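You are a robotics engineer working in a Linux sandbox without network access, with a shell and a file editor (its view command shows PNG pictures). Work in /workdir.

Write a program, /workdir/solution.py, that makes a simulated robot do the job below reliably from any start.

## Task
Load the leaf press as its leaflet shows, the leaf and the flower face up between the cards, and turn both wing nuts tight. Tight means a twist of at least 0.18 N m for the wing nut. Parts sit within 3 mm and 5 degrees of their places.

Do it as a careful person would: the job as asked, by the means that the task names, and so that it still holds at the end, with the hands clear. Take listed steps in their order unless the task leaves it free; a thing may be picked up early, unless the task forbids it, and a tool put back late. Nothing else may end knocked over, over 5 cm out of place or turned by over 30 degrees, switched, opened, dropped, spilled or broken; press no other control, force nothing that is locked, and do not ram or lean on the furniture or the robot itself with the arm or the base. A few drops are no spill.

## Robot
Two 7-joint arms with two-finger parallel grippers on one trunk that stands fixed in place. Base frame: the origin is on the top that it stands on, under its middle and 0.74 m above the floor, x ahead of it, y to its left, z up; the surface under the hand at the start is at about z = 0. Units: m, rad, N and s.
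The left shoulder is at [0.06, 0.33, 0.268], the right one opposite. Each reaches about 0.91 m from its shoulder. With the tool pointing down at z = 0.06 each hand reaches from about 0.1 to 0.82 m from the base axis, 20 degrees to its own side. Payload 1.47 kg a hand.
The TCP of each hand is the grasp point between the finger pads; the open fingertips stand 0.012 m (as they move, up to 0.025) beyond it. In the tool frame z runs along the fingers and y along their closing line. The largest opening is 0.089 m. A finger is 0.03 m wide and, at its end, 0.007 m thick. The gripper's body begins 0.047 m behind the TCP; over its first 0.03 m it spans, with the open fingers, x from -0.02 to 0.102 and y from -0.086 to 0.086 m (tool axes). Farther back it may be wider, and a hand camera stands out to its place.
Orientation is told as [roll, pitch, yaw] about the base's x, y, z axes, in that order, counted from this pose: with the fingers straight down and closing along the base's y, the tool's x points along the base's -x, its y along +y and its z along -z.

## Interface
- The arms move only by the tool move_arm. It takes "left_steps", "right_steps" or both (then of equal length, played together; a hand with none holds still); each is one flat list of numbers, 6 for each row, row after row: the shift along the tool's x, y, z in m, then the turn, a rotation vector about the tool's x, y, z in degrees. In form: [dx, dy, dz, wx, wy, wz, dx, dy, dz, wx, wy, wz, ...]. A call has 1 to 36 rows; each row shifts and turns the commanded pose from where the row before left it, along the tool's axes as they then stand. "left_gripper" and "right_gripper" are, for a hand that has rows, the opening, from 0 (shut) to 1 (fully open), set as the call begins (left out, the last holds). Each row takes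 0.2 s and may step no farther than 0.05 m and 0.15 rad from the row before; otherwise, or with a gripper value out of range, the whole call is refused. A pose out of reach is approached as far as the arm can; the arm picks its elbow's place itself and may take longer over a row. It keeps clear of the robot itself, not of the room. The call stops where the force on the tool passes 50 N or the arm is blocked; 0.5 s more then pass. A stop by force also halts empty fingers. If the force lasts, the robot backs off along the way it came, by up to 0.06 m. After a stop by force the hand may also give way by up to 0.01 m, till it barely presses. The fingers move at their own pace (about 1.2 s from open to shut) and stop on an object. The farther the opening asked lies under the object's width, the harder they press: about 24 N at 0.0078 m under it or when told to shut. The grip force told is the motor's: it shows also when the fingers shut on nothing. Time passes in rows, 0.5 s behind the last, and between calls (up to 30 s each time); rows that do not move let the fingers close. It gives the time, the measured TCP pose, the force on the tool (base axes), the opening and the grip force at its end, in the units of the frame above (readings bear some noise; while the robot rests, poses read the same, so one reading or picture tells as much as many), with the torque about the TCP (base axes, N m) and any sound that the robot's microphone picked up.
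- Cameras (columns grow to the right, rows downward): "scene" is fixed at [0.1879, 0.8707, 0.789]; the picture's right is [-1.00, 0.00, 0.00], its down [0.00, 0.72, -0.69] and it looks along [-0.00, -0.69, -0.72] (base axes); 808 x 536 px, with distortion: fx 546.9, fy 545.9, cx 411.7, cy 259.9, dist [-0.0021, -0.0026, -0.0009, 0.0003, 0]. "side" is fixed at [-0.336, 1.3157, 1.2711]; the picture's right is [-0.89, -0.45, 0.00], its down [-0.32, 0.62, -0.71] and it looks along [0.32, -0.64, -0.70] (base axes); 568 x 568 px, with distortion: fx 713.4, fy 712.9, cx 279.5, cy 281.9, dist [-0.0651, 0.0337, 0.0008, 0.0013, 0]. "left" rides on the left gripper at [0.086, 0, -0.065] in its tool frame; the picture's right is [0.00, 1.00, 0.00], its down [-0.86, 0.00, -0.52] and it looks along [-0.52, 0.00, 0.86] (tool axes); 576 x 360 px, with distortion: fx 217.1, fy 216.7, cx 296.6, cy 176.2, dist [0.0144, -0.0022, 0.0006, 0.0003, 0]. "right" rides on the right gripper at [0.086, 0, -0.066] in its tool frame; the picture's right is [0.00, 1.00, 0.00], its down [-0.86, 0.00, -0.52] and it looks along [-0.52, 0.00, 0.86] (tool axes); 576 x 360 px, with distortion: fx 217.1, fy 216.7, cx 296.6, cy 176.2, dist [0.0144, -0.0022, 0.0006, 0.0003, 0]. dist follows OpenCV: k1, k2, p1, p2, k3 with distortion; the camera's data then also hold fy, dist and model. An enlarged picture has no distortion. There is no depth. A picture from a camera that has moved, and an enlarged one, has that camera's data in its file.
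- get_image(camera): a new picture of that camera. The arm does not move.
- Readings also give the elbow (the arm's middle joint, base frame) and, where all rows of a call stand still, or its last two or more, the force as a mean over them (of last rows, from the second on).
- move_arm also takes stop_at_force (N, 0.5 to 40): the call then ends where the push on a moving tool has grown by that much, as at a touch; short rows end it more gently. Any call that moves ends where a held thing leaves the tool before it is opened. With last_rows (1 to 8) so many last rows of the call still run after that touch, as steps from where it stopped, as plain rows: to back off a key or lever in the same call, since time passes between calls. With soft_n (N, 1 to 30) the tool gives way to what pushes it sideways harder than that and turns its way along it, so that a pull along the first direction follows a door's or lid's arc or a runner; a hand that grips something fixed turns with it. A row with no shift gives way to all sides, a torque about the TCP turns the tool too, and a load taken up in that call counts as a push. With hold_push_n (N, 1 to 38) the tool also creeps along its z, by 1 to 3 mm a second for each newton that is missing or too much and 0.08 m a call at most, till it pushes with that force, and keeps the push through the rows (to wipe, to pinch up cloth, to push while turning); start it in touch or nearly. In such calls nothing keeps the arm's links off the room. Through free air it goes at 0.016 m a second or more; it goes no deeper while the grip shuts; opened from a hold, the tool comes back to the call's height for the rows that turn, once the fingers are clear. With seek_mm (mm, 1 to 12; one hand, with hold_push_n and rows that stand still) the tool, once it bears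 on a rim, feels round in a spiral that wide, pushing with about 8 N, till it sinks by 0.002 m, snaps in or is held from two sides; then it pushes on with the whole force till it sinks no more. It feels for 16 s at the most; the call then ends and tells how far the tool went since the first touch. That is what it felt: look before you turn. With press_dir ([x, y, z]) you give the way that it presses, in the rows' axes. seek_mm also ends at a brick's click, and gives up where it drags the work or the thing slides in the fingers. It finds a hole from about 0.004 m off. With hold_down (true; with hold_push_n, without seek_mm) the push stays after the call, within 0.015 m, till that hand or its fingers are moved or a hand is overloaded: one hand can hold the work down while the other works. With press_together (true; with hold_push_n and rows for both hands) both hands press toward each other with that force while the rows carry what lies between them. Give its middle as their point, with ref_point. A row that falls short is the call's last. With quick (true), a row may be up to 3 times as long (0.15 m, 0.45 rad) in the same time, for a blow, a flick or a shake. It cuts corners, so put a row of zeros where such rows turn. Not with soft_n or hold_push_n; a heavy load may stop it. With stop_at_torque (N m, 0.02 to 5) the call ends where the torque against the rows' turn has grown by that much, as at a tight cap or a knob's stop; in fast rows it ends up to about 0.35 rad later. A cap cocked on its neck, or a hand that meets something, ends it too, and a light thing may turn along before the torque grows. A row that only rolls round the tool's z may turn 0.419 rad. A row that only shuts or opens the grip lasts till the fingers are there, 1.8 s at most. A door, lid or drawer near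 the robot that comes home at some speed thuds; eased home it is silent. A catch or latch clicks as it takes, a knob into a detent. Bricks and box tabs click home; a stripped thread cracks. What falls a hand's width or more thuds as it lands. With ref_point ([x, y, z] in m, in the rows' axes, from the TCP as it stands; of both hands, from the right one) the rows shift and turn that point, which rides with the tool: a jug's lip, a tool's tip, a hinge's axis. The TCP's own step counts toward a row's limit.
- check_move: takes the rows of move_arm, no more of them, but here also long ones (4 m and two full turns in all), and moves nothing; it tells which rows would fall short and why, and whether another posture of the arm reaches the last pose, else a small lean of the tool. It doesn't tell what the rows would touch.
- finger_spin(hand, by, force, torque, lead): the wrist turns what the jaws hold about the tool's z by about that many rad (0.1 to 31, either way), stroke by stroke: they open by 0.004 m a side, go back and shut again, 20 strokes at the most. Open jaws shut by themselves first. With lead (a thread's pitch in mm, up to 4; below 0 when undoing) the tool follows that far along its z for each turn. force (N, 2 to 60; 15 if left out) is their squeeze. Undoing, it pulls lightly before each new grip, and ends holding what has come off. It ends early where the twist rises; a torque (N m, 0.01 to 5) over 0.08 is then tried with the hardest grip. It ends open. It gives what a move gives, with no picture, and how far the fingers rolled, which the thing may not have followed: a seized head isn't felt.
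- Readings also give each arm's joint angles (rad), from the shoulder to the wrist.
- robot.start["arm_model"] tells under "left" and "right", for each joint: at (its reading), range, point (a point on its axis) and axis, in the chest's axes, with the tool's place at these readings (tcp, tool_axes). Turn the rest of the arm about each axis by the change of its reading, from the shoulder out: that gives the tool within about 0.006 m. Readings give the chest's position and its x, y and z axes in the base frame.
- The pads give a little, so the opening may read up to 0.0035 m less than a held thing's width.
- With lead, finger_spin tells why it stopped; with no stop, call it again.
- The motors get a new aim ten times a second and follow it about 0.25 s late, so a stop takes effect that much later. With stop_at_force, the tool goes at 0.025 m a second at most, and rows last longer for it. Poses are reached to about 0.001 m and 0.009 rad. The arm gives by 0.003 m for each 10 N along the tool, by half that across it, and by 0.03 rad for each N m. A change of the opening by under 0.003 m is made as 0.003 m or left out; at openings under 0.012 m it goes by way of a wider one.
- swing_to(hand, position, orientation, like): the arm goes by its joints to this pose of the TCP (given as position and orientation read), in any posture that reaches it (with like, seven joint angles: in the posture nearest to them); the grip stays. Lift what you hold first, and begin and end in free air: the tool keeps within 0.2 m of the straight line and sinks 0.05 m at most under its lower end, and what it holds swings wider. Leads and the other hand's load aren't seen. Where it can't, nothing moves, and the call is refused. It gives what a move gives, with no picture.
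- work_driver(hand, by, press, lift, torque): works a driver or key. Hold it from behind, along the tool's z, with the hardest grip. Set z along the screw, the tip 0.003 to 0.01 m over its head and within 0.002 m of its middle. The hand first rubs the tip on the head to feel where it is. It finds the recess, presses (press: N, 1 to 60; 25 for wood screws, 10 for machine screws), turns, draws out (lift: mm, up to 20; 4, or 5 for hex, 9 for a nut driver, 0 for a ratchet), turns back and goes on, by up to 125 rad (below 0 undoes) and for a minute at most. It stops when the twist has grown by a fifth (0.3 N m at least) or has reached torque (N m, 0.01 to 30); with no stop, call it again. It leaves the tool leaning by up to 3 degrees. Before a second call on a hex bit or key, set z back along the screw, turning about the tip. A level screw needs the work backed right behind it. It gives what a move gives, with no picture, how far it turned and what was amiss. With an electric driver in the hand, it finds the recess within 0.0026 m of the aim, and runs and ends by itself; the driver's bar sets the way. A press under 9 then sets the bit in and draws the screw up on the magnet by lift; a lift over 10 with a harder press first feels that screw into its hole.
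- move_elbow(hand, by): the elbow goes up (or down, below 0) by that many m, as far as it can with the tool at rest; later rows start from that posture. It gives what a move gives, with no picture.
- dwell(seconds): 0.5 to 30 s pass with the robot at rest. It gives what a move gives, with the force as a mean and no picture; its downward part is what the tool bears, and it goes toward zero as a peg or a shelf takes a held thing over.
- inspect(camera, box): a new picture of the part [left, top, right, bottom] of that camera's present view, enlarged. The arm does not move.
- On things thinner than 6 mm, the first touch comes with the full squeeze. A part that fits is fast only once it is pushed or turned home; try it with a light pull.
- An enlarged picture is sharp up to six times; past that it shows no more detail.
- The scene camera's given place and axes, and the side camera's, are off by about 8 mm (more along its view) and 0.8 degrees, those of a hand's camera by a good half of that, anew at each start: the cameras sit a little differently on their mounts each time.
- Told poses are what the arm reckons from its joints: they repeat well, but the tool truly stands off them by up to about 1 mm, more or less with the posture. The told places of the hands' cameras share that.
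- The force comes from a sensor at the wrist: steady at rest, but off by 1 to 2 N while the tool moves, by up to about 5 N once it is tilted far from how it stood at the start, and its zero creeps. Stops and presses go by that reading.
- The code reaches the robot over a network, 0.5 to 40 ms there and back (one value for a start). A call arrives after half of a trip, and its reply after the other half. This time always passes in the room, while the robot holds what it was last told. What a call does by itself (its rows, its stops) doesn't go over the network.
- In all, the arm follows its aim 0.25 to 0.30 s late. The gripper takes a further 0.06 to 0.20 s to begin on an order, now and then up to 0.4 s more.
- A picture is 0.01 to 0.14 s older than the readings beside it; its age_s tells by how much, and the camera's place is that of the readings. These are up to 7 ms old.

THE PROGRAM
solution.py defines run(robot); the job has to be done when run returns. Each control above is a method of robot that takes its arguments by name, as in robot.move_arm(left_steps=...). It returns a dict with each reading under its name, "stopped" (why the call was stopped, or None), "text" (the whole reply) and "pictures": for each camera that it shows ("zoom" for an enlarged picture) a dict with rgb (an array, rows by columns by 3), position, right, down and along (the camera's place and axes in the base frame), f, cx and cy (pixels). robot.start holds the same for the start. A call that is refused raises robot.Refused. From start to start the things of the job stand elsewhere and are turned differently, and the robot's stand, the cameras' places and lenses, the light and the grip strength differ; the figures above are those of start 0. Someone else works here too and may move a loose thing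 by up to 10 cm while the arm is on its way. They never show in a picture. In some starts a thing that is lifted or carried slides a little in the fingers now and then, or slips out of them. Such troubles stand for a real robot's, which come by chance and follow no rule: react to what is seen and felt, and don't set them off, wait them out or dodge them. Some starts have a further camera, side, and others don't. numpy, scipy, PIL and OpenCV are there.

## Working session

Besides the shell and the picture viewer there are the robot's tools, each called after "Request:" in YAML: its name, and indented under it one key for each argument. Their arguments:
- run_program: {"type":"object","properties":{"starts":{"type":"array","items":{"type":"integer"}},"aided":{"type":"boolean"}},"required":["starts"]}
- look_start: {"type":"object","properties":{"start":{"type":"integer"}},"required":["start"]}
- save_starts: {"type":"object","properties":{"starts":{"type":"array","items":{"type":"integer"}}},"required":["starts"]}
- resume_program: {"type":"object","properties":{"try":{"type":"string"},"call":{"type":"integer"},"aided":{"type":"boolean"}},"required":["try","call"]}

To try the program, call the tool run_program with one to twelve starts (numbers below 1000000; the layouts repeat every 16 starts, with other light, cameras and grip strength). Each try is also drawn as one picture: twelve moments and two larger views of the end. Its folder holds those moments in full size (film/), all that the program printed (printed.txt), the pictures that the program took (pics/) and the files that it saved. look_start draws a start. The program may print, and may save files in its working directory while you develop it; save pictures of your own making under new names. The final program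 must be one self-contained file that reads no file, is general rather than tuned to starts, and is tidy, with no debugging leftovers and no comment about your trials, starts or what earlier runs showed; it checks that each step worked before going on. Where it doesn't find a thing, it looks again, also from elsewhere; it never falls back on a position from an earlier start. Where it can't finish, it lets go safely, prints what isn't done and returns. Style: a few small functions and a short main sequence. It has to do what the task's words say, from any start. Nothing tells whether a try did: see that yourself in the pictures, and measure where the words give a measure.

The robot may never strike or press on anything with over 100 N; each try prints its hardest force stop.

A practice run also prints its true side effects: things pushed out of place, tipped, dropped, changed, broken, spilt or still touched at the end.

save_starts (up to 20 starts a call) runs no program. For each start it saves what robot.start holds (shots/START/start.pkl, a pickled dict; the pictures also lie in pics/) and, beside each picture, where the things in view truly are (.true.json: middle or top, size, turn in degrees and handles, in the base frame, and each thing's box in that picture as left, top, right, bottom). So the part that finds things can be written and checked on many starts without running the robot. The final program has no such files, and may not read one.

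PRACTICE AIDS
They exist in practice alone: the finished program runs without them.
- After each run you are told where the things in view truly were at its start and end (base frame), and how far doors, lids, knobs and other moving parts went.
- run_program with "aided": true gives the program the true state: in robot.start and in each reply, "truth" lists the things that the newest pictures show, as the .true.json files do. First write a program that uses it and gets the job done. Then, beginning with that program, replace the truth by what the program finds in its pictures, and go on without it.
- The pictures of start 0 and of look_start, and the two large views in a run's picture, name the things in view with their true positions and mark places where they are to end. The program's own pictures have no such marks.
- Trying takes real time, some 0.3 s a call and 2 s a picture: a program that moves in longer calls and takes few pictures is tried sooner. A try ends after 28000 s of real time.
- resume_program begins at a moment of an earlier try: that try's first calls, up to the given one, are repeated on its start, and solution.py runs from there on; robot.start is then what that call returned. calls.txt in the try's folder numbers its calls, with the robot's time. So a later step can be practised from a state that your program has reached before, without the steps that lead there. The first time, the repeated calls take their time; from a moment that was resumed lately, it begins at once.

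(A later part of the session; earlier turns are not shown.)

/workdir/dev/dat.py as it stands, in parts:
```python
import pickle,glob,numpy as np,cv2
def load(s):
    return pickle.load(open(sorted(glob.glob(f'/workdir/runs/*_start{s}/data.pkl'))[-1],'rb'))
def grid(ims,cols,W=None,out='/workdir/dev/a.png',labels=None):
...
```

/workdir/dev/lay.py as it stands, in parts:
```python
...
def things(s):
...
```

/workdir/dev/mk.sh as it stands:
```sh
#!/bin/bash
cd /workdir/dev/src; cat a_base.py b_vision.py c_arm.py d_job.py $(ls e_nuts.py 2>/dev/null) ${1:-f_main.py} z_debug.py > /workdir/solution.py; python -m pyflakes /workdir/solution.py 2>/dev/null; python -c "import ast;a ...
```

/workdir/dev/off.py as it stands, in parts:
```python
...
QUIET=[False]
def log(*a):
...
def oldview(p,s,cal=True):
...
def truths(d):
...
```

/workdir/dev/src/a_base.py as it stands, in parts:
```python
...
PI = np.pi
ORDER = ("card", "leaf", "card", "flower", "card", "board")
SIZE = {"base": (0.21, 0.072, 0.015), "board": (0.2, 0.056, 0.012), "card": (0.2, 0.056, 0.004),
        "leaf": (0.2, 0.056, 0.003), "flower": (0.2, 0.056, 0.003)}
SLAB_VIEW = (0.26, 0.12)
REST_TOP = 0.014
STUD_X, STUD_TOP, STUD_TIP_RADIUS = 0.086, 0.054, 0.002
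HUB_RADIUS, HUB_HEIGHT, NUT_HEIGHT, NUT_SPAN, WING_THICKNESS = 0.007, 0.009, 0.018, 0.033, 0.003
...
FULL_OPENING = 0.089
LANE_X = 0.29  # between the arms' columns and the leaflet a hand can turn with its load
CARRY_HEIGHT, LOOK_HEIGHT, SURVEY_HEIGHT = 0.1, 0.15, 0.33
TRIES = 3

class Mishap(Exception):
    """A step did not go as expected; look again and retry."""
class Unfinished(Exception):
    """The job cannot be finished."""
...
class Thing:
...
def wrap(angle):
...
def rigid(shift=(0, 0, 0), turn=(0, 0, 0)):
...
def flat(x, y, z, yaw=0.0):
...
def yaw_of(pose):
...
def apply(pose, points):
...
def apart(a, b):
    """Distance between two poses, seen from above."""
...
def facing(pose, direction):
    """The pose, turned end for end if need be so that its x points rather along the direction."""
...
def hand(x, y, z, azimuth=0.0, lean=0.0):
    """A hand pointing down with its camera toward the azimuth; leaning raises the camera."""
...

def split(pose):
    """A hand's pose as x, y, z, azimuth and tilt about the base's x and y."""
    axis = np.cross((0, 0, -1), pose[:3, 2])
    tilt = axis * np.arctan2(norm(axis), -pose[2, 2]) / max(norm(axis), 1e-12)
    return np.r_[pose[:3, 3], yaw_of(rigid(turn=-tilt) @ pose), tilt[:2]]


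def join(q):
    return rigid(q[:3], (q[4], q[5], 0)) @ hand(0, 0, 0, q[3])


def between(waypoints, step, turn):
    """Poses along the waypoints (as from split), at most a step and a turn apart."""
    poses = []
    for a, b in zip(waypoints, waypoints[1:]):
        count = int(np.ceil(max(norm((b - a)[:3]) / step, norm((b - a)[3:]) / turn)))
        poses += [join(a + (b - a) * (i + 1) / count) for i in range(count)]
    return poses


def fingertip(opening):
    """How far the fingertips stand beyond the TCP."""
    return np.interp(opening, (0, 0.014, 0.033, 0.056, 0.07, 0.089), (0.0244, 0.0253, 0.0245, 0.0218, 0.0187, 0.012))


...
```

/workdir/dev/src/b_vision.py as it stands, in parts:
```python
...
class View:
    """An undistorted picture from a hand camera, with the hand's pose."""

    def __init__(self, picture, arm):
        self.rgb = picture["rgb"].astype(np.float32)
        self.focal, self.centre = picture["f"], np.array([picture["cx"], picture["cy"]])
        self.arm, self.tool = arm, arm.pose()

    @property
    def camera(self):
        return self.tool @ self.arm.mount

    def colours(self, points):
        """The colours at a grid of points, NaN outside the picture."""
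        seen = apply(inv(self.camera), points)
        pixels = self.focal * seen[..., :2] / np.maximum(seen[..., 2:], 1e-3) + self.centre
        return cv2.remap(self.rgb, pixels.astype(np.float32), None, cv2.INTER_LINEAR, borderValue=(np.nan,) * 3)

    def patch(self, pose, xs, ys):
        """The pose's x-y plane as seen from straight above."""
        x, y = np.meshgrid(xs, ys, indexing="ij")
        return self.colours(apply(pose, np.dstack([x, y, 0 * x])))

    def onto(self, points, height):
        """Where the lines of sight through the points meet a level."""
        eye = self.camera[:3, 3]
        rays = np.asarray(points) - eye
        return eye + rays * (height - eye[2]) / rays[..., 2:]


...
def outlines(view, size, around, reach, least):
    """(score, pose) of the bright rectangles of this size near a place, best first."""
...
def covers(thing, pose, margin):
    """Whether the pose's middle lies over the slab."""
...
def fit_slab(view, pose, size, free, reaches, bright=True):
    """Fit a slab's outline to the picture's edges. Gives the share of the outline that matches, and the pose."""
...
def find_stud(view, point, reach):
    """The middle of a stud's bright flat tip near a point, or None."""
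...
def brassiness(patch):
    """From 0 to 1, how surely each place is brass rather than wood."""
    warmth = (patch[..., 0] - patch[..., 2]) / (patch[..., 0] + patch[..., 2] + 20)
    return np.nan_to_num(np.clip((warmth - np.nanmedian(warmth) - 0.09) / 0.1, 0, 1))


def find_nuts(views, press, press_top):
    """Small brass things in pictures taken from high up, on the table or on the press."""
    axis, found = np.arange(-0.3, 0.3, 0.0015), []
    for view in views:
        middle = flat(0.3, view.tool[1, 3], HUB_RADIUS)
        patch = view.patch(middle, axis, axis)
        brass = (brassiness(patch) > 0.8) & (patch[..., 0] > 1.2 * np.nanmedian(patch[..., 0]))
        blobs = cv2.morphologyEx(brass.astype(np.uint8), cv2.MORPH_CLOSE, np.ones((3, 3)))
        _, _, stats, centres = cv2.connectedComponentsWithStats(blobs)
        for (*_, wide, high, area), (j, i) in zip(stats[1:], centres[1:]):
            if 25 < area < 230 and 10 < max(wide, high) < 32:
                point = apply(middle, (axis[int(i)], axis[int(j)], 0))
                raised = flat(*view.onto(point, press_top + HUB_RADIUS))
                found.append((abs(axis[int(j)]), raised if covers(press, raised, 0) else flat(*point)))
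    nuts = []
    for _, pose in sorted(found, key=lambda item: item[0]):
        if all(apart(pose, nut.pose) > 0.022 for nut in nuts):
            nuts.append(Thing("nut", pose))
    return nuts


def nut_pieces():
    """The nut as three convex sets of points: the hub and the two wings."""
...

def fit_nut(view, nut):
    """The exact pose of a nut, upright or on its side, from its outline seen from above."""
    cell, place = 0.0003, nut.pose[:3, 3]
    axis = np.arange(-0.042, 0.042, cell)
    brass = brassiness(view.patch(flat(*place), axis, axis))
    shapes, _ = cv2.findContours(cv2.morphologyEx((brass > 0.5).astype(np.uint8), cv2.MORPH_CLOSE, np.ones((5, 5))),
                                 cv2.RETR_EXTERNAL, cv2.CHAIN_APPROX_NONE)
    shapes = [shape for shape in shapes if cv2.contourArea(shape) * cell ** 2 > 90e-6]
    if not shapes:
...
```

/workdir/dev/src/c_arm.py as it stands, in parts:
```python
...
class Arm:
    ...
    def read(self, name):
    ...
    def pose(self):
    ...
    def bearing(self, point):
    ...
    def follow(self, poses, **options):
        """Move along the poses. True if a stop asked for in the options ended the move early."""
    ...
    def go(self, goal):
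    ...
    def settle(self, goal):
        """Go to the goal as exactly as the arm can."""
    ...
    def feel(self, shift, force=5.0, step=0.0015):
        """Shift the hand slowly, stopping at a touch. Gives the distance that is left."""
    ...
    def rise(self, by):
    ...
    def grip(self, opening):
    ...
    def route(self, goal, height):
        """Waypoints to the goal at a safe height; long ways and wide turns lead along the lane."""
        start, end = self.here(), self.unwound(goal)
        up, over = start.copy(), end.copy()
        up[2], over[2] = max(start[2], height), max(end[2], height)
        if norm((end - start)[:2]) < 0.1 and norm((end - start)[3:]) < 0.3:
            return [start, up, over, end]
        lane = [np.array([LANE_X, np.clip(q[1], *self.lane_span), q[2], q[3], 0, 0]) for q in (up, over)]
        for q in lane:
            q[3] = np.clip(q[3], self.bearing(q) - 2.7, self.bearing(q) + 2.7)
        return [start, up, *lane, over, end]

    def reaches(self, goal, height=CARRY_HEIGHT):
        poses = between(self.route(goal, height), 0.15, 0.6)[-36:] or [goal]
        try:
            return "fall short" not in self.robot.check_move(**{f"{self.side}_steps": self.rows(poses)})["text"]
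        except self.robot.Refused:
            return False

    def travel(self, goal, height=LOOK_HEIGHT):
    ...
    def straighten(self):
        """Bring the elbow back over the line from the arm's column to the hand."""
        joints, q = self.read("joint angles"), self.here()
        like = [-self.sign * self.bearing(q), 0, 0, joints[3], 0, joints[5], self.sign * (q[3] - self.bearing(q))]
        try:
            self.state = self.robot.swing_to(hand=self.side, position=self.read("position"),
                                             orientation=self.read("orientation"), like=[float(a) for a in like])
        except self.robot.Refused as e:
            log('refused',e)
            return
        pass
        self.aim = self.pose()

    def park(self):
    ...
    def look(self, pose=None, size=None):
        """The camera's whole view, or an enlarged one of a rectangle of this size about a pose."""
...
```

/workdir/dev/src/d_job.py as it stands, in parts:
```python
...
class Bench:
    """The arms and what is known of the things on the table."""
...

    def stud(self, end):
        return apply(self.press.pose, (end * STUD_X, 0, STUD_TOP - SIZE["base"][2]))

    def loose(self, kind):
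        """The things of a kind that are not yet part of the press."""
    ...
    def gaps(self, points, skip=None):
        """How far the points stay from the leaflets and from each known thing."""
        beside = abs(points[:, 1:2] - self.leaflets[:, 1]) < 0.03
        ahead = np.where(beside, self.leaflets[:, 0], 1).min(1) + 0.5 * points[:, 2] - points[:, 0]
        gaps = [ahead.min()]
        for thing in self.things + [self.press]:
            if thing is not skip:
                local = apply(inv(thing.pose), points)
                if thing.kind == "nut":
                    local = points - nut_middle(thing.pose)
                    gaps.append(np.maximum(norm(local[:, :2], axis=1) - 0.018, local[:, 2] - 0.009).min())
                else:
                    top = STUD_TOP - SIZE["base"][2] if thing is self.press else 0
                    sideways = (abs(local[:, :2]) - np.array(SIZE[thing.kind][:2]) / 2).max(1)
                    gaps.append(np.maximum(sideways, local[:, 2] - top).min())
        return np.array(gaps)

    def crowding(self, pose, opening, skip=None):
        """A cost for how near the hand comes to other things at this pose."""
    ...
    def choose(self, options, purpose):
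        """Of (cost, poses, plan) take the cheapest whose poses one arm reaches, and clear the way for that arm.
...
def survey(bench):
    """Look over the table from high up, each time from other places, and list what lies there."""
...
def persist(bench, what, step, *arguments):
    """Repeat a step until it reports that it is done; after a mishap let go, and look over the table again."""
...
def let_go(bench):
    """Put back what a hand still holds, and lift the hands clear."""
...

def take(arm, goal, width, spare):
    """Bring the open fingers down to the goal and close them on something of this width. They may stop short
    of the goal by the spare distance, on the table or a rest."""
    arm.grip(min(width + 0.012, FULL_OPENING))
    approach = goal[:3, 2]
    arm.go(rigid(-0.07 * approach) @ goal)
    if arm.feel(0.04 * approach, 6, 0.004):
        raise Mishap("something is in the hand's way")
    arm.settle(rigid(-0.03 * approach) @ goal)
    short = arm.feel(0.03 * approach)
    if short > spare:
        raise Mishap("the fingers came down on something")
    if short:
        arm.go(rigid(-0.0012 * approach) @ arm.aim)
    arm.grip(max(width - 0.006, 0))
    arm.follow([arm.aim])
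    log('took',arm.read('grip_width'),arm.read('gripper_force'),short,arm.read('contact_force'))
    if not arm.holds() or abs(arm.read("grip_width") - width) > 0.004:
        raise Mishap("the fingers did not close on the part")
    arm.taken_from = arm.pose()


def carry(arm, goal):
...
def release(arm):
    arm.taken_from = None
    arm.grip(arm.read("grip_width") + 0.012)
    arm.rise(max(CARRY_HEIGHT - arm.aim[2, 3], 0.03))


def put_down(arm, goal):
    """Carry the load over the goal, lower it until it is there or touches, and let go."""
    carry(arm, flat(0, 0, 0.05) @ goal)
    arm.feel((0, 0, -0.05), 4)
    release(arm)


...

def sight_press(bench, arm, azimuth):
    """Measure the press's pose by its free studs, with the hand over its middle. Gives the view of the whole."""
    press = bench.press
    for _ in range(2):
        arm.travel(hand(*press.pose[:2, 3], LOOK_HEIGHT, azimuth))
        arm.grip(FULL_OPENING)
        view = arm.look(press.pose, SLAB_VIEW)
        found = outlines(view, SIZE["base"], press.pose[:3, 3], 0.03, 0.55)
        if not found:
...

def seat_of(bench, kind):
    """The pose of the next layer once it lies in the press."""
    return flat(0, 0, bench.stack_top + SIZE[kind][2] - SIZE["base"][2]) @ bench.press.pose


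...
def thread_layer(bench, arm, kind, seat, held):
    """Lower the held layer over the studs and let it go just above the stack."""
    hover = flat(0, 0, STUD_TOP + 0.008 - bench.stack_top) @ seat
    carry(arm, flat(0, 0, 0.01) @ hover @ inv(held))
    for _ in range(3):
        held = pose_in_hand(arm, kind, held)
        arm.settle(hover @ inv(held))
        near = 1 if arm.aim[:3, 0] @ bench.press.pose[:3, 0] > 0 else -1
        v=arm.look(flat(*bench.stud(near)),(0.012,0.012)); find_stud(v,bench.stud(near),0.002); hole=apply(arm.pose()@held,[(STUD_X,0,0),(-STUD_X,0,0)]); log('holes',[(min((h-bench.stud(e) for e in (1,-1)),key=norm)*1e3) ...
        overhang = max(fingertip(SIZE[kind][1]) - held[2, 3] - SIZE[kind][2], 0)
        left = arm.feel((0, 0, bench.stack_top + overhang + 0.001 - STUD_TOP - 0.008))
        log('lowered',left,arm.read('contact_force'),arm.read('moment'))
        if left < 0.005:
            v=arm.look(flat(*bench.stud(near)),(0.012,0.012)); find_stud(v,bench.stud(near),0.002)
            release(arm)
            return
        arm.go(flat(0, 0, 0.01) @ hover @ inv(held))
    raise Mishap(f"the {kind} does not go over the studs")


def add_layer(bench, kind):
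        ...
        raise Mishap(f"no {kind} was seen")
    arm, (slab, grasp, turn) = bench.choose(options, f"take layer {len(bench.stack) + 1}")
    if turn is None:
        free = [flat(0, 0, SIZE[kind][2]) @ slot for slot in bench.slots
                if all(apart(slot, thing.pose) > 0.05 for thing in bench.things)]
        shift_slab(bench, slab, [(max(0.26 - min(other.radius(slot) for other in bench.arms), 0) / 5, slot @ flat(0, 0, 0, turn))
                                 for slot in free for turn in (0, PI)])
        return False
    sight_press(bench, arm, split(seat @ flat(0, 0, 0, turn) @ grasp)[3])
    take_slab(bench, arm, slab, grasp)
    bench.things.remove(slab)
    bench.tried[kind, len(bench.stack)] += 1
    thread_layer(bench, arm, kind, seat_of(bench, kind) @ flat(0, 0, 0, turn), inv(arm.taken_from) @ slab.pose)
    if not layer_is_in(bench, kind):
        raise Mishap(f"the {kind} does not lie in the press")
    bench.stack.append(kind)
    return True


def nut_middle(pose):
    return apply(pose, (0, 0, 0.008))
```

```bash
cd /workdir/dev/src; python - <<'E'
s=open('a_base.py').read()
a=s.index("def split(pose)"); b=s.index("def between(")
s=s[:a]+'''def split(pose):
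    """A hand's pose as x, y, z, azimuth and its tilt about and across the azimuth."""
    axis = np.cross((0, 0, -1), pose[:3, 2])
    tilt = axis * np.arctan2(norm(axis), -pose[2, 2]) / max(norm(axis), 1e-12)
    azimuth = yaw_of(rigid(turn=-tilt) @ pose)
    return np.r_[pose[:3, 3], azimuth, apply(flat(0, 0, 0, -azimuth), tilt)[:2]]


def join(q):
    return flat(*q[:4]) @ rigid(turn=(q[4], q[5], 0)) @ hand(0, 0, 0)


'''+s[b:]
s=s.replace("CARRY_HEIGHT, LOOK_HEIGHT, SURVEY_HEIGHT = 0.1, 0.15, 0.33","CARRY_HEIGHT, LOOK_HEIGHT, SURVEY_HEIGHT = 0.086, 0.15, 0.33")
s=s.replace("TRIES = 3","PITCH, TIGHT_TORQUE = 0.001, 0.28\nTRIES = 5")
open('a_base.py','w').write(s)

s=open('c_arm.py').read()
a=s.index("        lane = [np.array([LANE_X"); b=s.index("    def reaches(")
s=s[:a]+'''        level = np.r_[up[:4], end[4:] * (norm(end[4:]) < 0.6)]
        lane = [np.r_[LANE_X, np.clip(q[1], *self.lane_span), q[2:4], level[4:]] for q in (up, over)]
        for q in lane:
            q[3] = np.clip(q[3], self.bearing(q) - 2.7, self.bearing(q) + 2.7)
        return [start, up, level, *lane, over, end]

'''+s[b:]
s=s.replace("except self.robot.Refused as e:\n            log('refused',e)\n            return\n        pass\n","except self.robot.Refused:\n            return\n")
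open('c_arm.py','w').write(s)

s=open('d_job.py').read()
a=s.index("def sight_press("); b=s.index("def seat_of(")
s=s[:a]+'''def sight_stud(bench, arm, end, reach):
    """Look at a stud's tip from where the hand stands, and shift the press's pose to match."""
    stud = bench.stud(end)
    tip = find_stud(arm.look(flat(*stud), [2 * reach + 0.008] * 2), stud, reach)
    if tip is None:
        raise Mishap("the stud is not where it was")
    bench.press.pose = rigid(tip - stud) @ bench.press.pose


def sight_press(bench, arm, azimuth):
    """Measure the press's pose with the hand over its middle. Gives the view."""
    press = bench.press
    for _ in range(2):
        arm.travel(hand(*press.pose[:2, 3], LOOK_HEIGHT - 0.02, azimuth))
        arm.grip(FULL_OPENING)
        view = arm.look(press.pose, SLAB_VIEW)
        found = outlines(view, SIZE["base"], press.pose[:3, 3], 0.03, 0.5)
        if not found:
            raise Mishap("the press is not where it was")
        before = press.pose
        match, press.pose = fit_slab(view, facing(found[0][1], before[:3, 0]), SIZE["base"], (1, 1, 0, 0, 0, 1),
                                     (0.005, 0.003, 0.002))
        log('press',found[0][0],match,press.pose[:2,3],np.degrees(yaw_of(press.pose)))
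        azimuth += wrap(yaw_of(press.pose) - yaw_of(before))
        if apart(before, press.pose) < 0.008:
            break
    if match < 0.4:
        raise Mishap("the press's outline is not clear")
    return view


def end_under_camera(bench, arm):
    return 1 if arm.aim[:3, 0] @ bench.press.pose[:3, 0] > 0 else -1


'''+s[b:]
s=s.replace('''    sight_press(bench, arm, split(seat @ flat(0, 0, 0, turn) @ grasp)[3])
''','''    sight_press(bench, arm, split(seat @ flat(0, 0, 0, turn) @ grasp)[3])
    sight_stud(bench, arm, end_under_camera(bench, arm), 0.004)
''')
s=s.replace("carry(arm, flat(0, 0, 0.01) @ hover @ inv(held))\n    for","carry(arm, hover @ inv(held))\n    for")
s=s.replace("        near = 1 if arm.aim[:3, 0] @ bench.press.pose[:3, 0] > 0 else -1\n        v=","        near = end_under_camera(bench, arm)\n        v=")
s=s.replace("            v=arm.look(flat(*bench.stud(near)),(0.012,0.012)); find_stud(v,bench.stud(near),0.002)\n            release","            release")
s=s.replace("arm.go(flat(0, 0, 0.01) @ hover @ inv(held))","arm.go(hover @ inv(held))")
s=s.replace("    arm.rise(max(CARRY_HEIGHT - arm.aim[2, 3], 0.03))","    arm.rise(max(CARRY_HEIGHT - arm.aim[2, 3], 0.04))")
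s=s.replace('''    carry(arm, flat(0, 0, 0.05) @ goal)
    arm.feel((0, 0, -0.05), 4)''','''    carry(arm, flat(0, 0, 0.03) @ goal)
    arm.feel((0, 0, -0.03), 4)''')
open('d_job.py','w').write(s)
E
cat > ../t13.py <<'E'
from off import *
from dat import load
import time
QUIET[0]=False
ims=[]
for s in range(16,32):
    d=load(s)
    for k,p in enumerate(d['nut']):
        v=oldview(p,s); c=apply(v.tool,(0.086 if k%2==0 else 0.02,0,0))
        t=min([t for t in truths(d) if t['name']=='wing nut'],key=lambda t:norm(np.array(t['centre'][:2])-c[:2]))
        print(s,k,t['centre'],t['yaw'],t['tilt'],end=' ')
        try: P=fit_nut(v,Thing('nut',flat(t['centre'][0]+0.002,t['centre'][1]-0.002,0.007)))
        except Mishap as e: print(e)
E
cd ..; python t13.py | cut -c1-170 | head -40
```

```text
16 0 [0.423, 0.137, 0.007] -157.0 90 nut [0.548 0.004332 0.6993] [0.4263 0.1285 0.007 ] -157.1 [-0.3884  0.9215  0.    ]
16 1 [0.423, 0.137, 0.007] -157.0 90 nut [0.2907 0.5083 0.1567] [ 0.4169  0.1328 -0.0309] 45.87 [-0.7178  0.6963  0.    ]
16 2 [0.378, 0.027, 0.007] -50.0 90 nut [0.5793 0.6607 0.002156] [0.3847 0.0331 0.0076] 130.6 [-0.7597 -0.6503  0.    ]
16 3 [0.378, 0.027, 0.007] -50.0 90 nut [0.2794 0.4158 0.2121] [ 0.3701  0.03   -0.0355] 119.7 [-0.8688 -0.4951  0.    ]
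17 0 [0.333, -0.049, 0.007] 55.0 90 nut [0.5401 0.01439 0.6594] [ 0.3259 -0.0433  0.0046] 56.66 [ 0.8354 -0.5497  0.    ]
17 1 [0.333, -0.049, 0.007] 55.0 90 nut [0.4108 0.5143 0.2555] [ 0.3144 -0.0386 -0.0257] -134 [ 0.7189 -0.6951  0.    ]
17 2 [0.327, -0.2, 0.007] -145.0 90 nut [0.5579 0.01098 0.6912] [ 0.3332 -0.2065  0.006 ] -144.6 [-0.579   0.8153  0.    ]
17 3 [0.327, -0.2, 0.007] -145.0 90 nut [0.3856 0.008173 0.6225] [ 0.3327 -0.2067  0.0064] -144.6 [-0.5789  0.8154  0.    ]
18 0 [0.338, -0.079, 0.007] 11.0 90 nut [0.5545 0.6544 0.0105] [ 0.3362 -0.0724  0.0053] -169.2 [ 0.1881 -0.9822  0.    ]
18 1 [0.338, -0.079, 0.007] 11.0 90 nut [0.5173 0.6584 0.1521] [ 0.3313 -0.0704 -0.0119] 179.8 [-0.0039 -1.      0.    ]
18 2 [0.397, -0.14, 0.007] -88.0 90 nut [0.5836 0.6567 0.001691] [ 0.4052 -0.142   0.0068] 91.01 [-0.9998 -0.0176  0.    ]
18 3 [0.397, -0.14, 0.007] -88.0 90 nut [0.2173 0.5916 0.004837] [ 0.4046 -0.1414  0.0067] 90.76 [-0.9999 -0.0132  0.    ]
19 0 [0.362, -0.112, 0.007] 51.0 90 nut [0.5471 0.004799 0.6962] [ 0.3554 -0.1077  0.0079] 50.89 [ 0.7759 -0.6309  0.    ]
19 1 [0.362, -0.112, 0.007] 51.0 90 nut [0.5781 0.04393 0.563] [ 0.355  -0.1069  0.0069] 50.97 [ 0.7768 -0.6298  0.    ]
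19 2 [0.294, -0.113, 0.007] 137.0 90 nut [0.5507 0.002821 0.6949] [ 0.2881 -0.1202  0.0072] 135.9 [0.6961 0.7179 0.    ]
19 3 [0.294, -0.113, 0.007] 137.0 90 nut [0.4211 0.1662 0.5579] [ 0.2876 -0.1198  0.006 ] 135.2 [0.7044 0.7098 0.    ]
20 0 [0.333, 0.25, 0.007] -177.0 90 nut [0.5553 0.002862 0.7001] [0.3317 0.2414 0.0079] -176.6 [-0.06    0.9982  0.    ]
20 1 [0.333, 0.25, 0.007] -177.0 90 nut [0.4204 0.09332 0.6192] [0.3296 0.241  0.0008] -174.1 [-0.1029  0.9947  0.    ]
20 2 [0.43, 0.137, 0.007] -92.0 90 nut [0.5813 0.6598 0.001968] [0.4378 0.137  0.0083] 88.3 [-0.9996  0.0297  0.    ]
20 3 [0.43, 0.137, 0.007] -92.0 90 nut [0.208 0.345 0.3166] [ 0.429   0.1373 -0.0061] 93.88 [0. 0. 1.]
21 0 [0.352, -0.222, 0.007] 107.0 90 nut [0.5634 0.00226 0.6886] [ 0.3426 -0.2245  0.0057] 106.4 [0.9593 0.2823 0.    ]
21 1 [0.352, -0.222, 0.007] 107.0 90 nut [0.4161 0.1598 0.4905] [ 0.321  -0.2329 -0.0414] 126 [0.8087 0.5882 0.    ]
21 2 [0.412, -0.133, 0.007] 12.0 90 nut [0.5627 0.657 0.002718] [ 0.4095 -0.1253  0.0065] -168.9 [ 0.1933 -0.9811  0.    ]
21 3 [0.412, -0.133, 0.007] 12.0 90 nut [0.2722 0.4394 0.2063] [ 0.3937 -0.1217 -0.046 ] 161.6 [-0.3165 -0.9486  0.    ]
22 0 [0.428, 0.102, 0.007] -52.0 90 nut [0.5779 0.681 0.0024] [0.4357 0.1081 0.0074] 127.5 [-0.7932 -0.6089  0.    ]
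22 1 [0.428, 0.102, 0.007] -52.0 90 nut [0.2347 0.3569 0.2477] [ 0.4256  0.104  -0.0145] 116 [0. 0. 1.]
22 2 [0.359, -0.034, 0.007] -18.0 90 nut [0.538 0.6404 0.04066] [ 0.3621 -0.0258  0.0043] 161.5 [-0.3172 -0.9484  0.    ]
22 3 [0.359, -0.034, 0.007] -18.0 90 nut [0.2932 0.5997 0.1627] [ 0.3552 -0.0292 -0.0293] 135.2 [-0.7046 -0.7096  0.    ]
23 0 [0.335, -0.009, 0.007] -97.0 90 nut [0.5719 0.6596 0.001594] [ 0.3441 -0.0104  0.0066] 82.72 [-0.9919  0.1267  0.    ]
23 1 [0.335, -0.009, 0.007] -97.0 90 nut [0.2835 0.3065 0.317] [ 0.333  -0.0102 -0.0115] 80.49 [0. 0. 1.]
23 2 [0.38, -0.012, 0.007] 136.0 90 nut [0.561 0.002419 0.6667] [ 0.3739 -0.0187  0.0062] 136.1 [0.6935 0.7205 0.    ]
23 3 [0.38, -0.012, 0.007] 136.0 90 nut [0.4523 0.19 0.5853] [ 0.3592 -0.0236 -0.0324] 151.5 [0.4776 0.8786 0.    ]
24 0 [0.337, -0.096, 0.007] -25.0 90 nut [0.5652 0.6591 0.002881] [ 0.3408 -0.0894  0.0068] 155.1 [-0.4202 -0.9074  0.    ]
24 1 [0.337, -0.096, 0.007] -25.0 90 nut [0.2762 0.5267 0.1298] [ 0.3328 -0.0911 -0.0247] 134.5 [-0.7139 -0.7003  0.    ]
24 2 [0.423, -0.118, 0.007] 31.0 90 nut [0.5625 0.66 0.004444] [ 0.4189 -0.1116  0.0062] -149.4 [ 0.5084 -0.8611  0.    ]
24 3 [0.423, -0.118, 0.007] 31.0 90 nut [0.437 0.4516 0.2008] [ 0.4104 -0.1095 -0.015 ] -152.7 [ 0.4584 -0.8887  0.    ]
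25 0 [0.428, 0.167, 0.007] -141.0 90 nut [0.5362 0.00423 0.6836] [0.4331 0.1584 0.0068] -141.2 [-0.6273  0.7788  0.    ]
25 1 [0.428, 0.167, 0.007] -141.0 90 nut [0.2539 0.4447 0.1816] [ 0.426   0.1632 -0.0168] 55.82 [-0.8273  0.5617  0.    ]
25 2 [0.405, 0.07, 0.009] -81.0 0 nut [0.00836 0.5035 0.4942] [0.4051 0.0685 0.0027] 98.18 [0. 0. 1.]
25 3 [0.405, 0.07, 0.009] -81.0 0 nut [0.1578 0.485 0.2265] [ 0.4034  0.0689 -0.004 ] 97.12 [0. 0. 1.]
```

```bash
cd /workdir/dev; cat > t13.py <<'E'
from off import *
from dat import load
ims=[]
for s in (16,17,18,20,22,25,28,31):
    d=load(s)
    for k,p in enumerate(d['nut']):
        v=oldview(p,s); c=apply(v.tool,(0.086 if k%2==0 else 0.02,0,0))
        t=min([t for t in truths(d) if t['name']=='wing nut'],key=lambda t:norm(np.array(t['centre'][:2])-c[:2]))
        ax=np.arange(-0.042,0.042,0.00045)
        P=v.patch(flat(*t['centre'][:2],0.007),-ax,-ax); ims+=[np.nan_to_num(P),brassiness(P)*255]
grid([i if i.ndim==3 else np.dstack([i]*3) for i in ims],8)
E
python t13.py
```

```text
(no output)
```

View /workdir/dev/a.png

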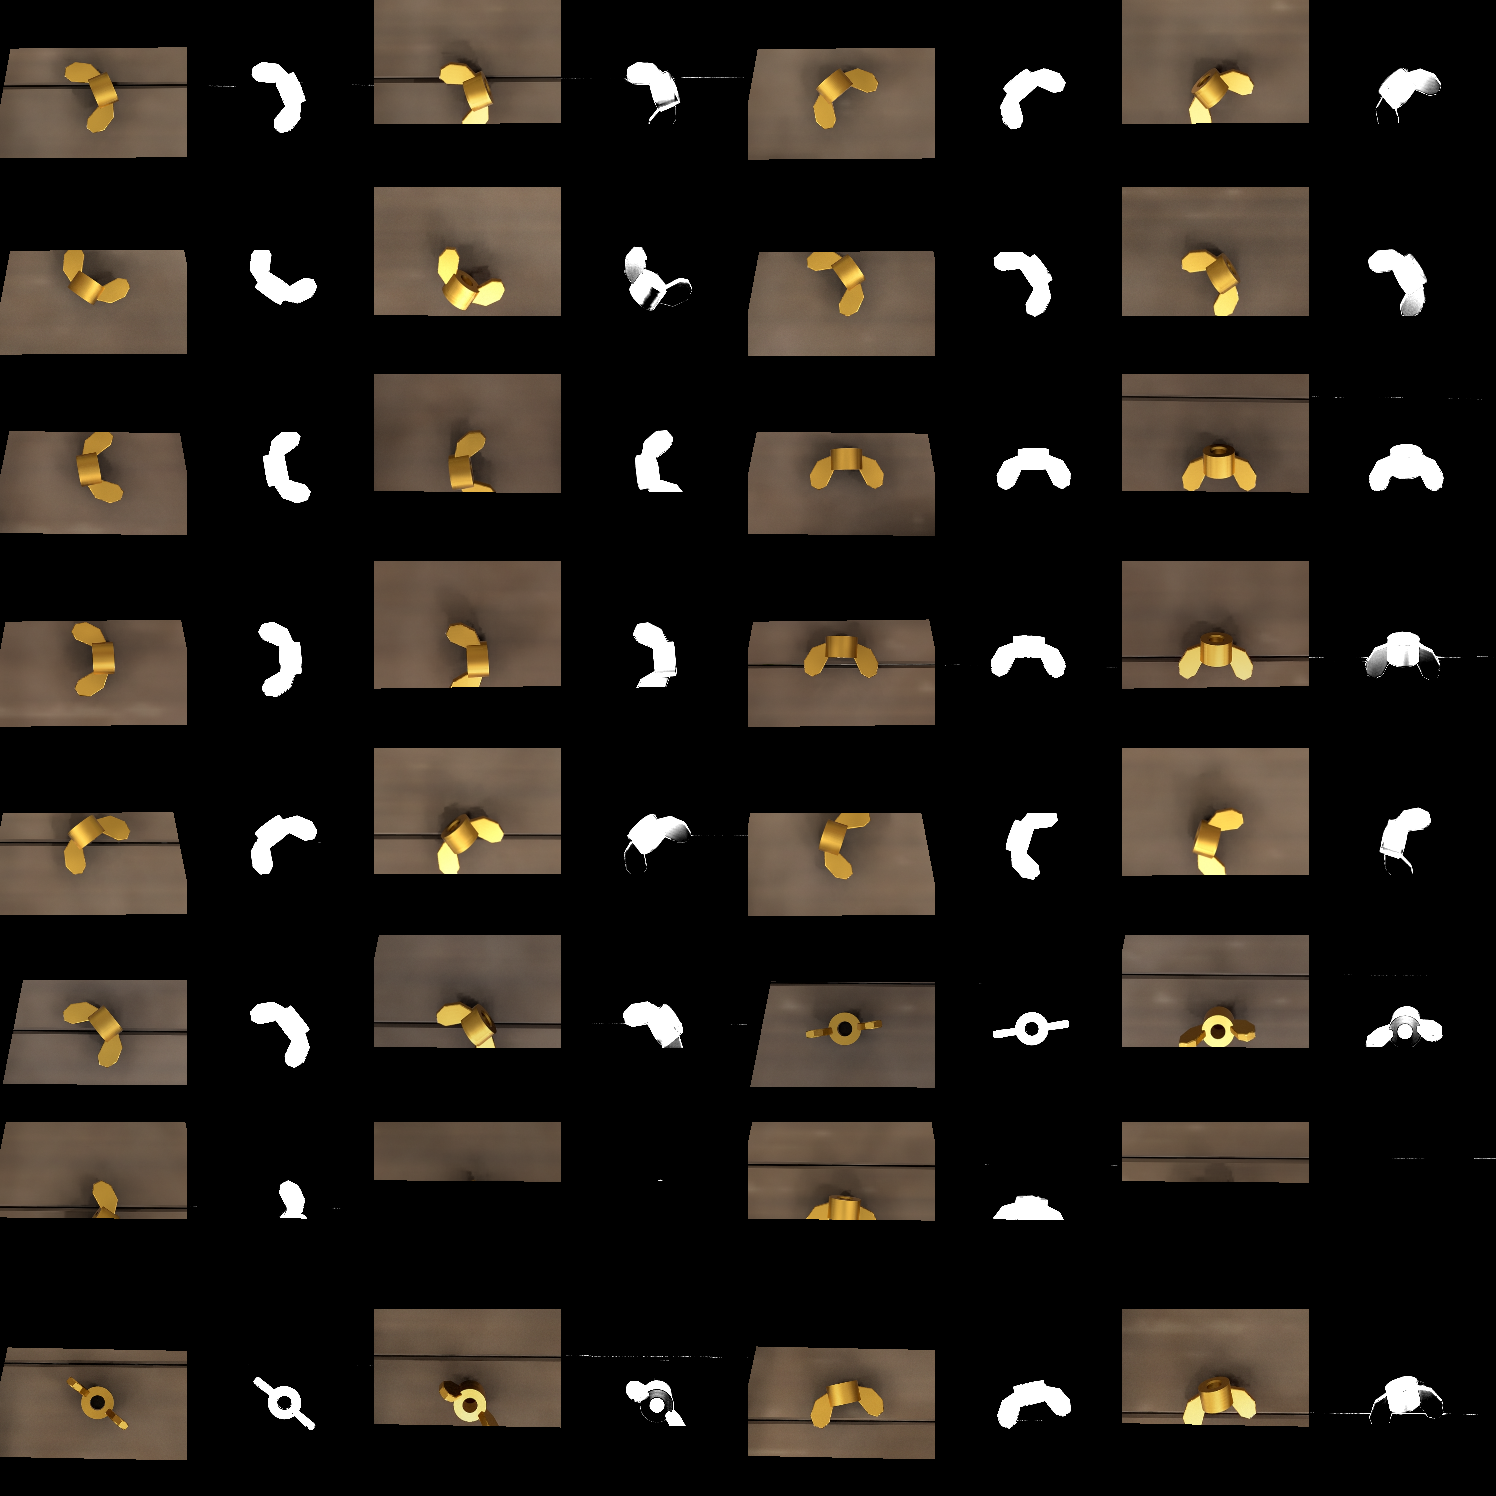

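```bash
cd /workdir/dev/src; python - <<'E'
s=open('b_vision.py').read()
s=s.replace('''    warmth = (patch[..., 0] - patch[..., 2]) / (patch[..., 0] + patch[..., 2] + 20)
    return np.nan_to_num(np.clip((warmth - np.nanmedian(warmth) - 0.09) / 0.1, 0, 1))
''','''    yellow = (patch[..., 1] - patch[..., 2]) / (patch[..., 1] + patch[..., 2] + 20)
    return np.nan_to_num(np.clip((yellow - np.nanmedian(yellow) - 0.08) / 0.1, 0, 1))
''')
s=s.replace("raised = flat(*view.onto(point, press_top + HUB_RADIUS))","raised = flat(*view.onto(point, press_top + HUB_RADIUS)[:2], press_top)")
s=s.replace("raised if covers(press, raised, 0) else flat(*point)))","raised if covers(press, raised, 0) else flat(*point[:2], 0)))")
a=s.index("def fit_nut(")
s=s[:a]+'''def fit_nut(view, place, levels):
    """The exact pose of a nut near a place, upright or on its side on one of the levels, from its outline."""
    cell = 0.0003
    axis = np.arange(-0.04, 0.04, cell)
    brass = (brassiness(view.patch(flat(*place), axis, axis)) > 0.5).astype(np.uint8)
    brass = cv2.morphologyEx(cv2.morphologyEx(brass, cv2.MORPH_OPEN, np.ones((4, 4))), cv2.MORPH_CLOSE, np.ones((5, 5)))
    shapes, _ = cv2.findContours(brass, cv2.RETR_EXTERNAL, cv2.CHAIN_APPROX_NONE)
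    shapes = [shape for shape in shapes if cv2.contourArea(shape) * cell ** 2 > 90e-6]
    if not shapes:
        raise Mishap("the nut is not where it was")
    shape = min(shapes, key=lambda shape: norm(shape.mean((0, 1)) - len(axis) / 2))
    mask = cv2.drawContours(np.zeros(brass.shape, np.float32), [shape], 0, 1, cv2.FILLED)
    mask, spots, pieces = cv2.GaussianBlur(mask, None, 1.5), axis[np.argwhere(mask)], nut_pieces()
    span = np.linalg.eigh(np.cov(spots.T))[1][:, 1]

    def mismatch(pose):
        drawn = np.zeros_like(mask)
        for piece in pieces:
            pixels = (view.onto(apply(pose, piece), place[2])[:, 1::-1] - place[1::-1] - axis[0]) / cell
            cv2.fillConvexPoly(drawn, cv2.convexHull(np.round(pixels * 16).astype(np.int32)), 1, shift=4)
        return ((cv2.GaussianBlur(drawn, None, 1.5) - mask) ** 2).sum() / mask.sum()

    fits = []
    for level, tip in product(levels, (0, PI / 2, -PI / 2)):
        middle = flat(*view.onto(place + (*spots.mean(0), 0), level + HUB_RADIUS), np.arctan2(span[1], span[0]))
        body = rigid(turn=(tip, 0, 0)) @ flat(0, 0, -HUB_RADIUS)

        def placed(x):
            return middle @ flat(x[0] / 1000, x[1] / 1000, 0, x[2] / 20) @ body

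        result = minimize(lambda x: mismatch(placed(x)), np.zeros(3), method="Nelder-Mead",
                          options={"initial_simplex": np.vstack([np.zeros(3), np.eye(3)]), "xatol": 0.05, "fatol": 1e-3})
        fits.append((result.fun, placed(result.x)))
    error, pose = min(fits, key=lambda item: item[0])
    log('nut',[round(f[0],3) for f in fits],pose[:3,3],np.degrees(yaw_of(pose)),pose[:3,2])
    if error > 0.3:
        raise Mishap("that is no wing nut")
    return pose


'''
open('b_vision.py','w').write(s)
s=open('d_job.py').read()
s=s.replace('''def nut_middle(pose):
    return apply(pose, (0, 0, 0.008))
''','').rstrip()+'\n\n\n'
s=s.replace("top = STUD_TOP - SIZE[\"base\"][2] if thing is self.press else 0","top = self.press_top - SIZE[\"base\"][2] if thing is self.press else 0")
s=s.replace('''    def stud(self, end):''','''    @property
    def press_top(self):
        return self.stack_top + NUT_HEIGHT if self.tight else STUD_TOP

    def stud(self, end):''')
s=s.replace("def take(arm, goal, width, spare):","def take(arm, goal, width, spare, margin=0.012):").replace("arm.grip(min(width + 0.012, FULL_OPENING))","arm.grip(min(width + margin, FULL_OPENING))")
open('d_job.py','w').write(s)
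s=open('a_base.py').read()
s=s.replace('''def fingertip(''','''def nut_middle(pose):
    return apply(pose, (0, 0, HUB_RADIUS))


def fingertip(''')
open('a_base.py','w').write(s)
E
cat > e_nuts.py <<'E'
# ---------------------------------------------------------------- the wing nuts

def overlook(point, azimuth):
    """Where the hand stands for its camera to look almost straight down on a point."""
    return hand(point[0], point[1], max(point[2] + 0.06, CARRY_HEIGHT + 0.004), azimuth) @ flat(-0.068, 0, 0)


def look_down(bench, point, purpose, azimuths=np.arange(8) * PI / 4):
    """Bring a hand's camera over the point."""
    goals = [overlook(point, azimuth) for azimuth in azimuths]
    arm, goal = bench.choose([(bench.crowding(goal, 0.04), [goal], goal) for goal in goals], purpose)
    arm.travel(goal)
    return arm


def sight_nut(bench, arm, nut):
    place = nut_middle(nut.pose)
    levels = (bench.stack_top,) if place[2] > 0.035 else (0, REST_TOP)
    nut.pose = fit_nut(arm.look(flat(*place), (0.07, 0.07)), place, levels)


def take_nut(bench, arm, nut, grasp, width, margin):
    """Look at the nut once more with the hand turned as it will take it, and take it."""
    before = nut.pose
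    arm.travel(overlook(nut_middle(before), split(before @ grasp)[3]))
    sight_nut(bench, arm, nut)
    if before[:3, 2] @ nut.pose[:3, 2] < 0.9:
        raise Mishap("the nut lies otherwise than before")
    nut.pose = facing(nut.pose, before[:3, 0])
    take(arm, nut.pose @ grasp, width, 0.003, margin)
    arm.rise(0.03)


def stand_nut_up(bench, nut):
    """Take a lying nut by its wing tips and tip it onto its hub on the top board. Where the camera has no room
    on the wings' side, the nut is only laid there, turned a better way."""
    if nut.pose[2, 1] < 0:
        nut.pose = nut.pose @ flat(0, 0, 0, PI)
    lying = nut.pose @ rigid(turn=(-PI / 2, 0, 0)) @ flat(0, 0, fingertip(NUT_SPAN) - 0.0055, -PI / 2)
    middle, options = flat(*bench.press.pose[:2, 3], bench.stack_top), []
    for ahead, turn, lean, extra in ((0.0225, 0, 1.1, 0), (0.0135, PI, 0, 0.1)):
        grasp = inv(nut.pose) @ lying @ hand(ahead, 0, 0, turn)
        for azimuth in np.arange(12) * PI / 6:
            held = hand(0, 0, 0, azimuth, lean) @ inv(grasp)
            low = apply(held, np.vstack(nut_pieces()))[:, 2].min()
            goal = middle @ flat(-held[0, 3], -held[1, 3], -low - 0.001) @ held @ grasp
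            cost = extra + bench.crowding(nut.pose @ grasp, NUT_SPAN + 0.011, nut) + bench.crowding(goal, NUT_SPAN)
            look = overlook(nut_middle(nut.pose), split(nut.pose @ grasp)[3])
            options.append((cost, [nut.pose @ grasp, look, goal, flat(0, 0, 0.04) @ goal], (grasp, goal)))
    arm, (grasp, goal) = bench.choose(options, "stand a nut up")
    take_nut(bench, arm, nut, grasp, NUT_SPAN, 0.011)
    put_down(arm, goal)
    nut.pose = middle


def wing_grasp(azimuth):
    """The hand's pose, in an upright nut's frame, with its fingers on the faces of the wings."""
    return hand(0, 0, HUB_HEIGHT + 0.0015 + fingertip(0.014), azimuth)


def strokes(bench, end):
    """(cost, poses, azimuth) for half turns of a hand over a stud that begin at the azimuth."""
    for azimuth in np.arange(16) * PI / 8:
        poses = [flat(*bench.stud(end)[:2], bench.stack_top) @ wing_grasp(azimuth - turn) for turn in np.linspace(0, PI, 5)]
        yield sum(bench.crowding(pose, 0.044, bench.press) for pose in poses), poses, azimuth


def start_nut(bench, nut, end):
    """Take an upright nut and set it on the tip of a stud."""
    options = [(cost + bench.crowding(nut.pose @ wing_grasp(turn), 0.01, nut),
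                [nut.pose @ wing_grasp(turn), overlook(nut_middle(nut.pose), yaw_of(nut.pose) + turn),
                 overlook(bench.stud(end), azimuth - PI / 2), *poses], (turn, azimuth))
               for cost, poses, azimuth in strokes(bench, end) for turn in (0, PI)]
    arm, (turn, azimuth) = bench.choose(options, "set a nut on")
    take_nut(bench, arm, nut, wing_grasp(turn), WING_THICKNESS, 0.007)
    held = inv(arm.taken_from) @ nut.pose
    log('held',held[:3,3]*1e3)
    carry(arm, overlook(bench.stud(end), azimuth - PI / 2))
    sight_stud(bench, arm, end, 0.012)
    above = hand(*bench.stud(end), azimuth) @ flat(-held[0, 3], 0, -held[2, 3] - 0.004)
    arm.go(flat(0, 0, 0.01) @ above)
    arm.settle(above)
    sunk = 0.004 - arm.feel((0, 0, -0.008), 3, 0.001)
    log('sunk',sunk,arm.error(above)*1e3,arm.read('contact_force'))
    if not 0.0013 < sunk < 0.0039:
        arm.rise(0.015)
        raise Mishap("the nut does not sit on the stud")
    return arm


def screw_down(bench, arm):
    """Turn the held nut down in half turns until it is tight."""
    x, y, _, azimuth = split(arm.pose())[:4]
    for count in range(22):
        z = arm.aim[2, 3]
        tight = arm.follow([hand(x, y, z, azimuth - turn) for turn in np.linspace(0, PI, 21)],
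                           hold_push_n=6, stop_at_torque=0.12)
        log('stroke',count,split(arm.pose()),arm.read('contact_force'),arm.read('moment'),arm.read('grip_width'),arm.read('joint angles'))
        if tight:
            return
        z = arm.pose()[2, 3]
        arm.taken_from = None
        arm.rise(0.0015)
        arm.grip(0.044)
        arm.follow([hand(x, y, z, azimuth - turn) for turn in np.linspace(PI, 0, 9)])
        arm.settle(hand(x, y, z, azimuth))
        arm.grip(0)
    raise Mishap("the nut does not get tight")


def add_nut(bench, end):
    nuts = bench.loose("nut")
    if not nuts:
        raise Mishap("no wing nut was seen")
    nut = min(nuts, key=lambda nut: apart(nut.pose, bench.press.pose))
    sight_nut(bench, look_down(bench, nut_middle(nut.pose), "look at a nut"), nut)
    if nut.pose[2, 2] < 0.5:
        stand_nut_up(bench, nut)
        return False
    arm = start_nut(bench, nut, end)
    bench.things.remove(nut)
    screw_down(bench, arm)
    raise Unfinished('test')
    bench.tight.append(end)
    return True


E
cat > f_main.py <<'E'
def first_look(bench):
    survey(bench)
    return True


def run(robot):
    bench = Bench(robot)
    try:
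        for arm in bench.arms:
            arm.park()
        persist(bench, "finding the parts", first_look)
        persist(bench, "making room", make_room)
        for number, kind in enumerate(ORDER, 1):
            persist(bench, f"layer {number} ({kind})", add_layer, kind)
    except Unfinished as step:
        print(f"Not done: {step} and all after it.")
    let_go(bench)
    for arm in bench.arms:
        arm.park()


E
cd ..; python t9.py | head -16; ./mk.sh
```

```text
16 T0.16 T0.22 F0.72
17 T0.14 T0.18 F0.54 F0.57 F0.80
18 T0.14 T0.14 F0.40 F0.67
19 T0.08 T0.15 F0.53 F0.55 F0.78
20 T0.14 T0.20 F0.54 F0.60
21 T0.17 T0.22 F0.43 F0.57
22 T0.16 T0.20 F0.72
23 T0.08 T0.12
24 T0.14 T0.23
25 T0.19 T0.20 F0.53 F0.92
26 T0.15 T0.16
27 T0.14 T0.14 F0.55 F0.61 F0.80
28 T0.28 T0.28
29 T0.14 T0.25 F0.44 F0.72
30 T0.11 T0.12 F0.70
31 T0.15 T0.25 F0.70
```

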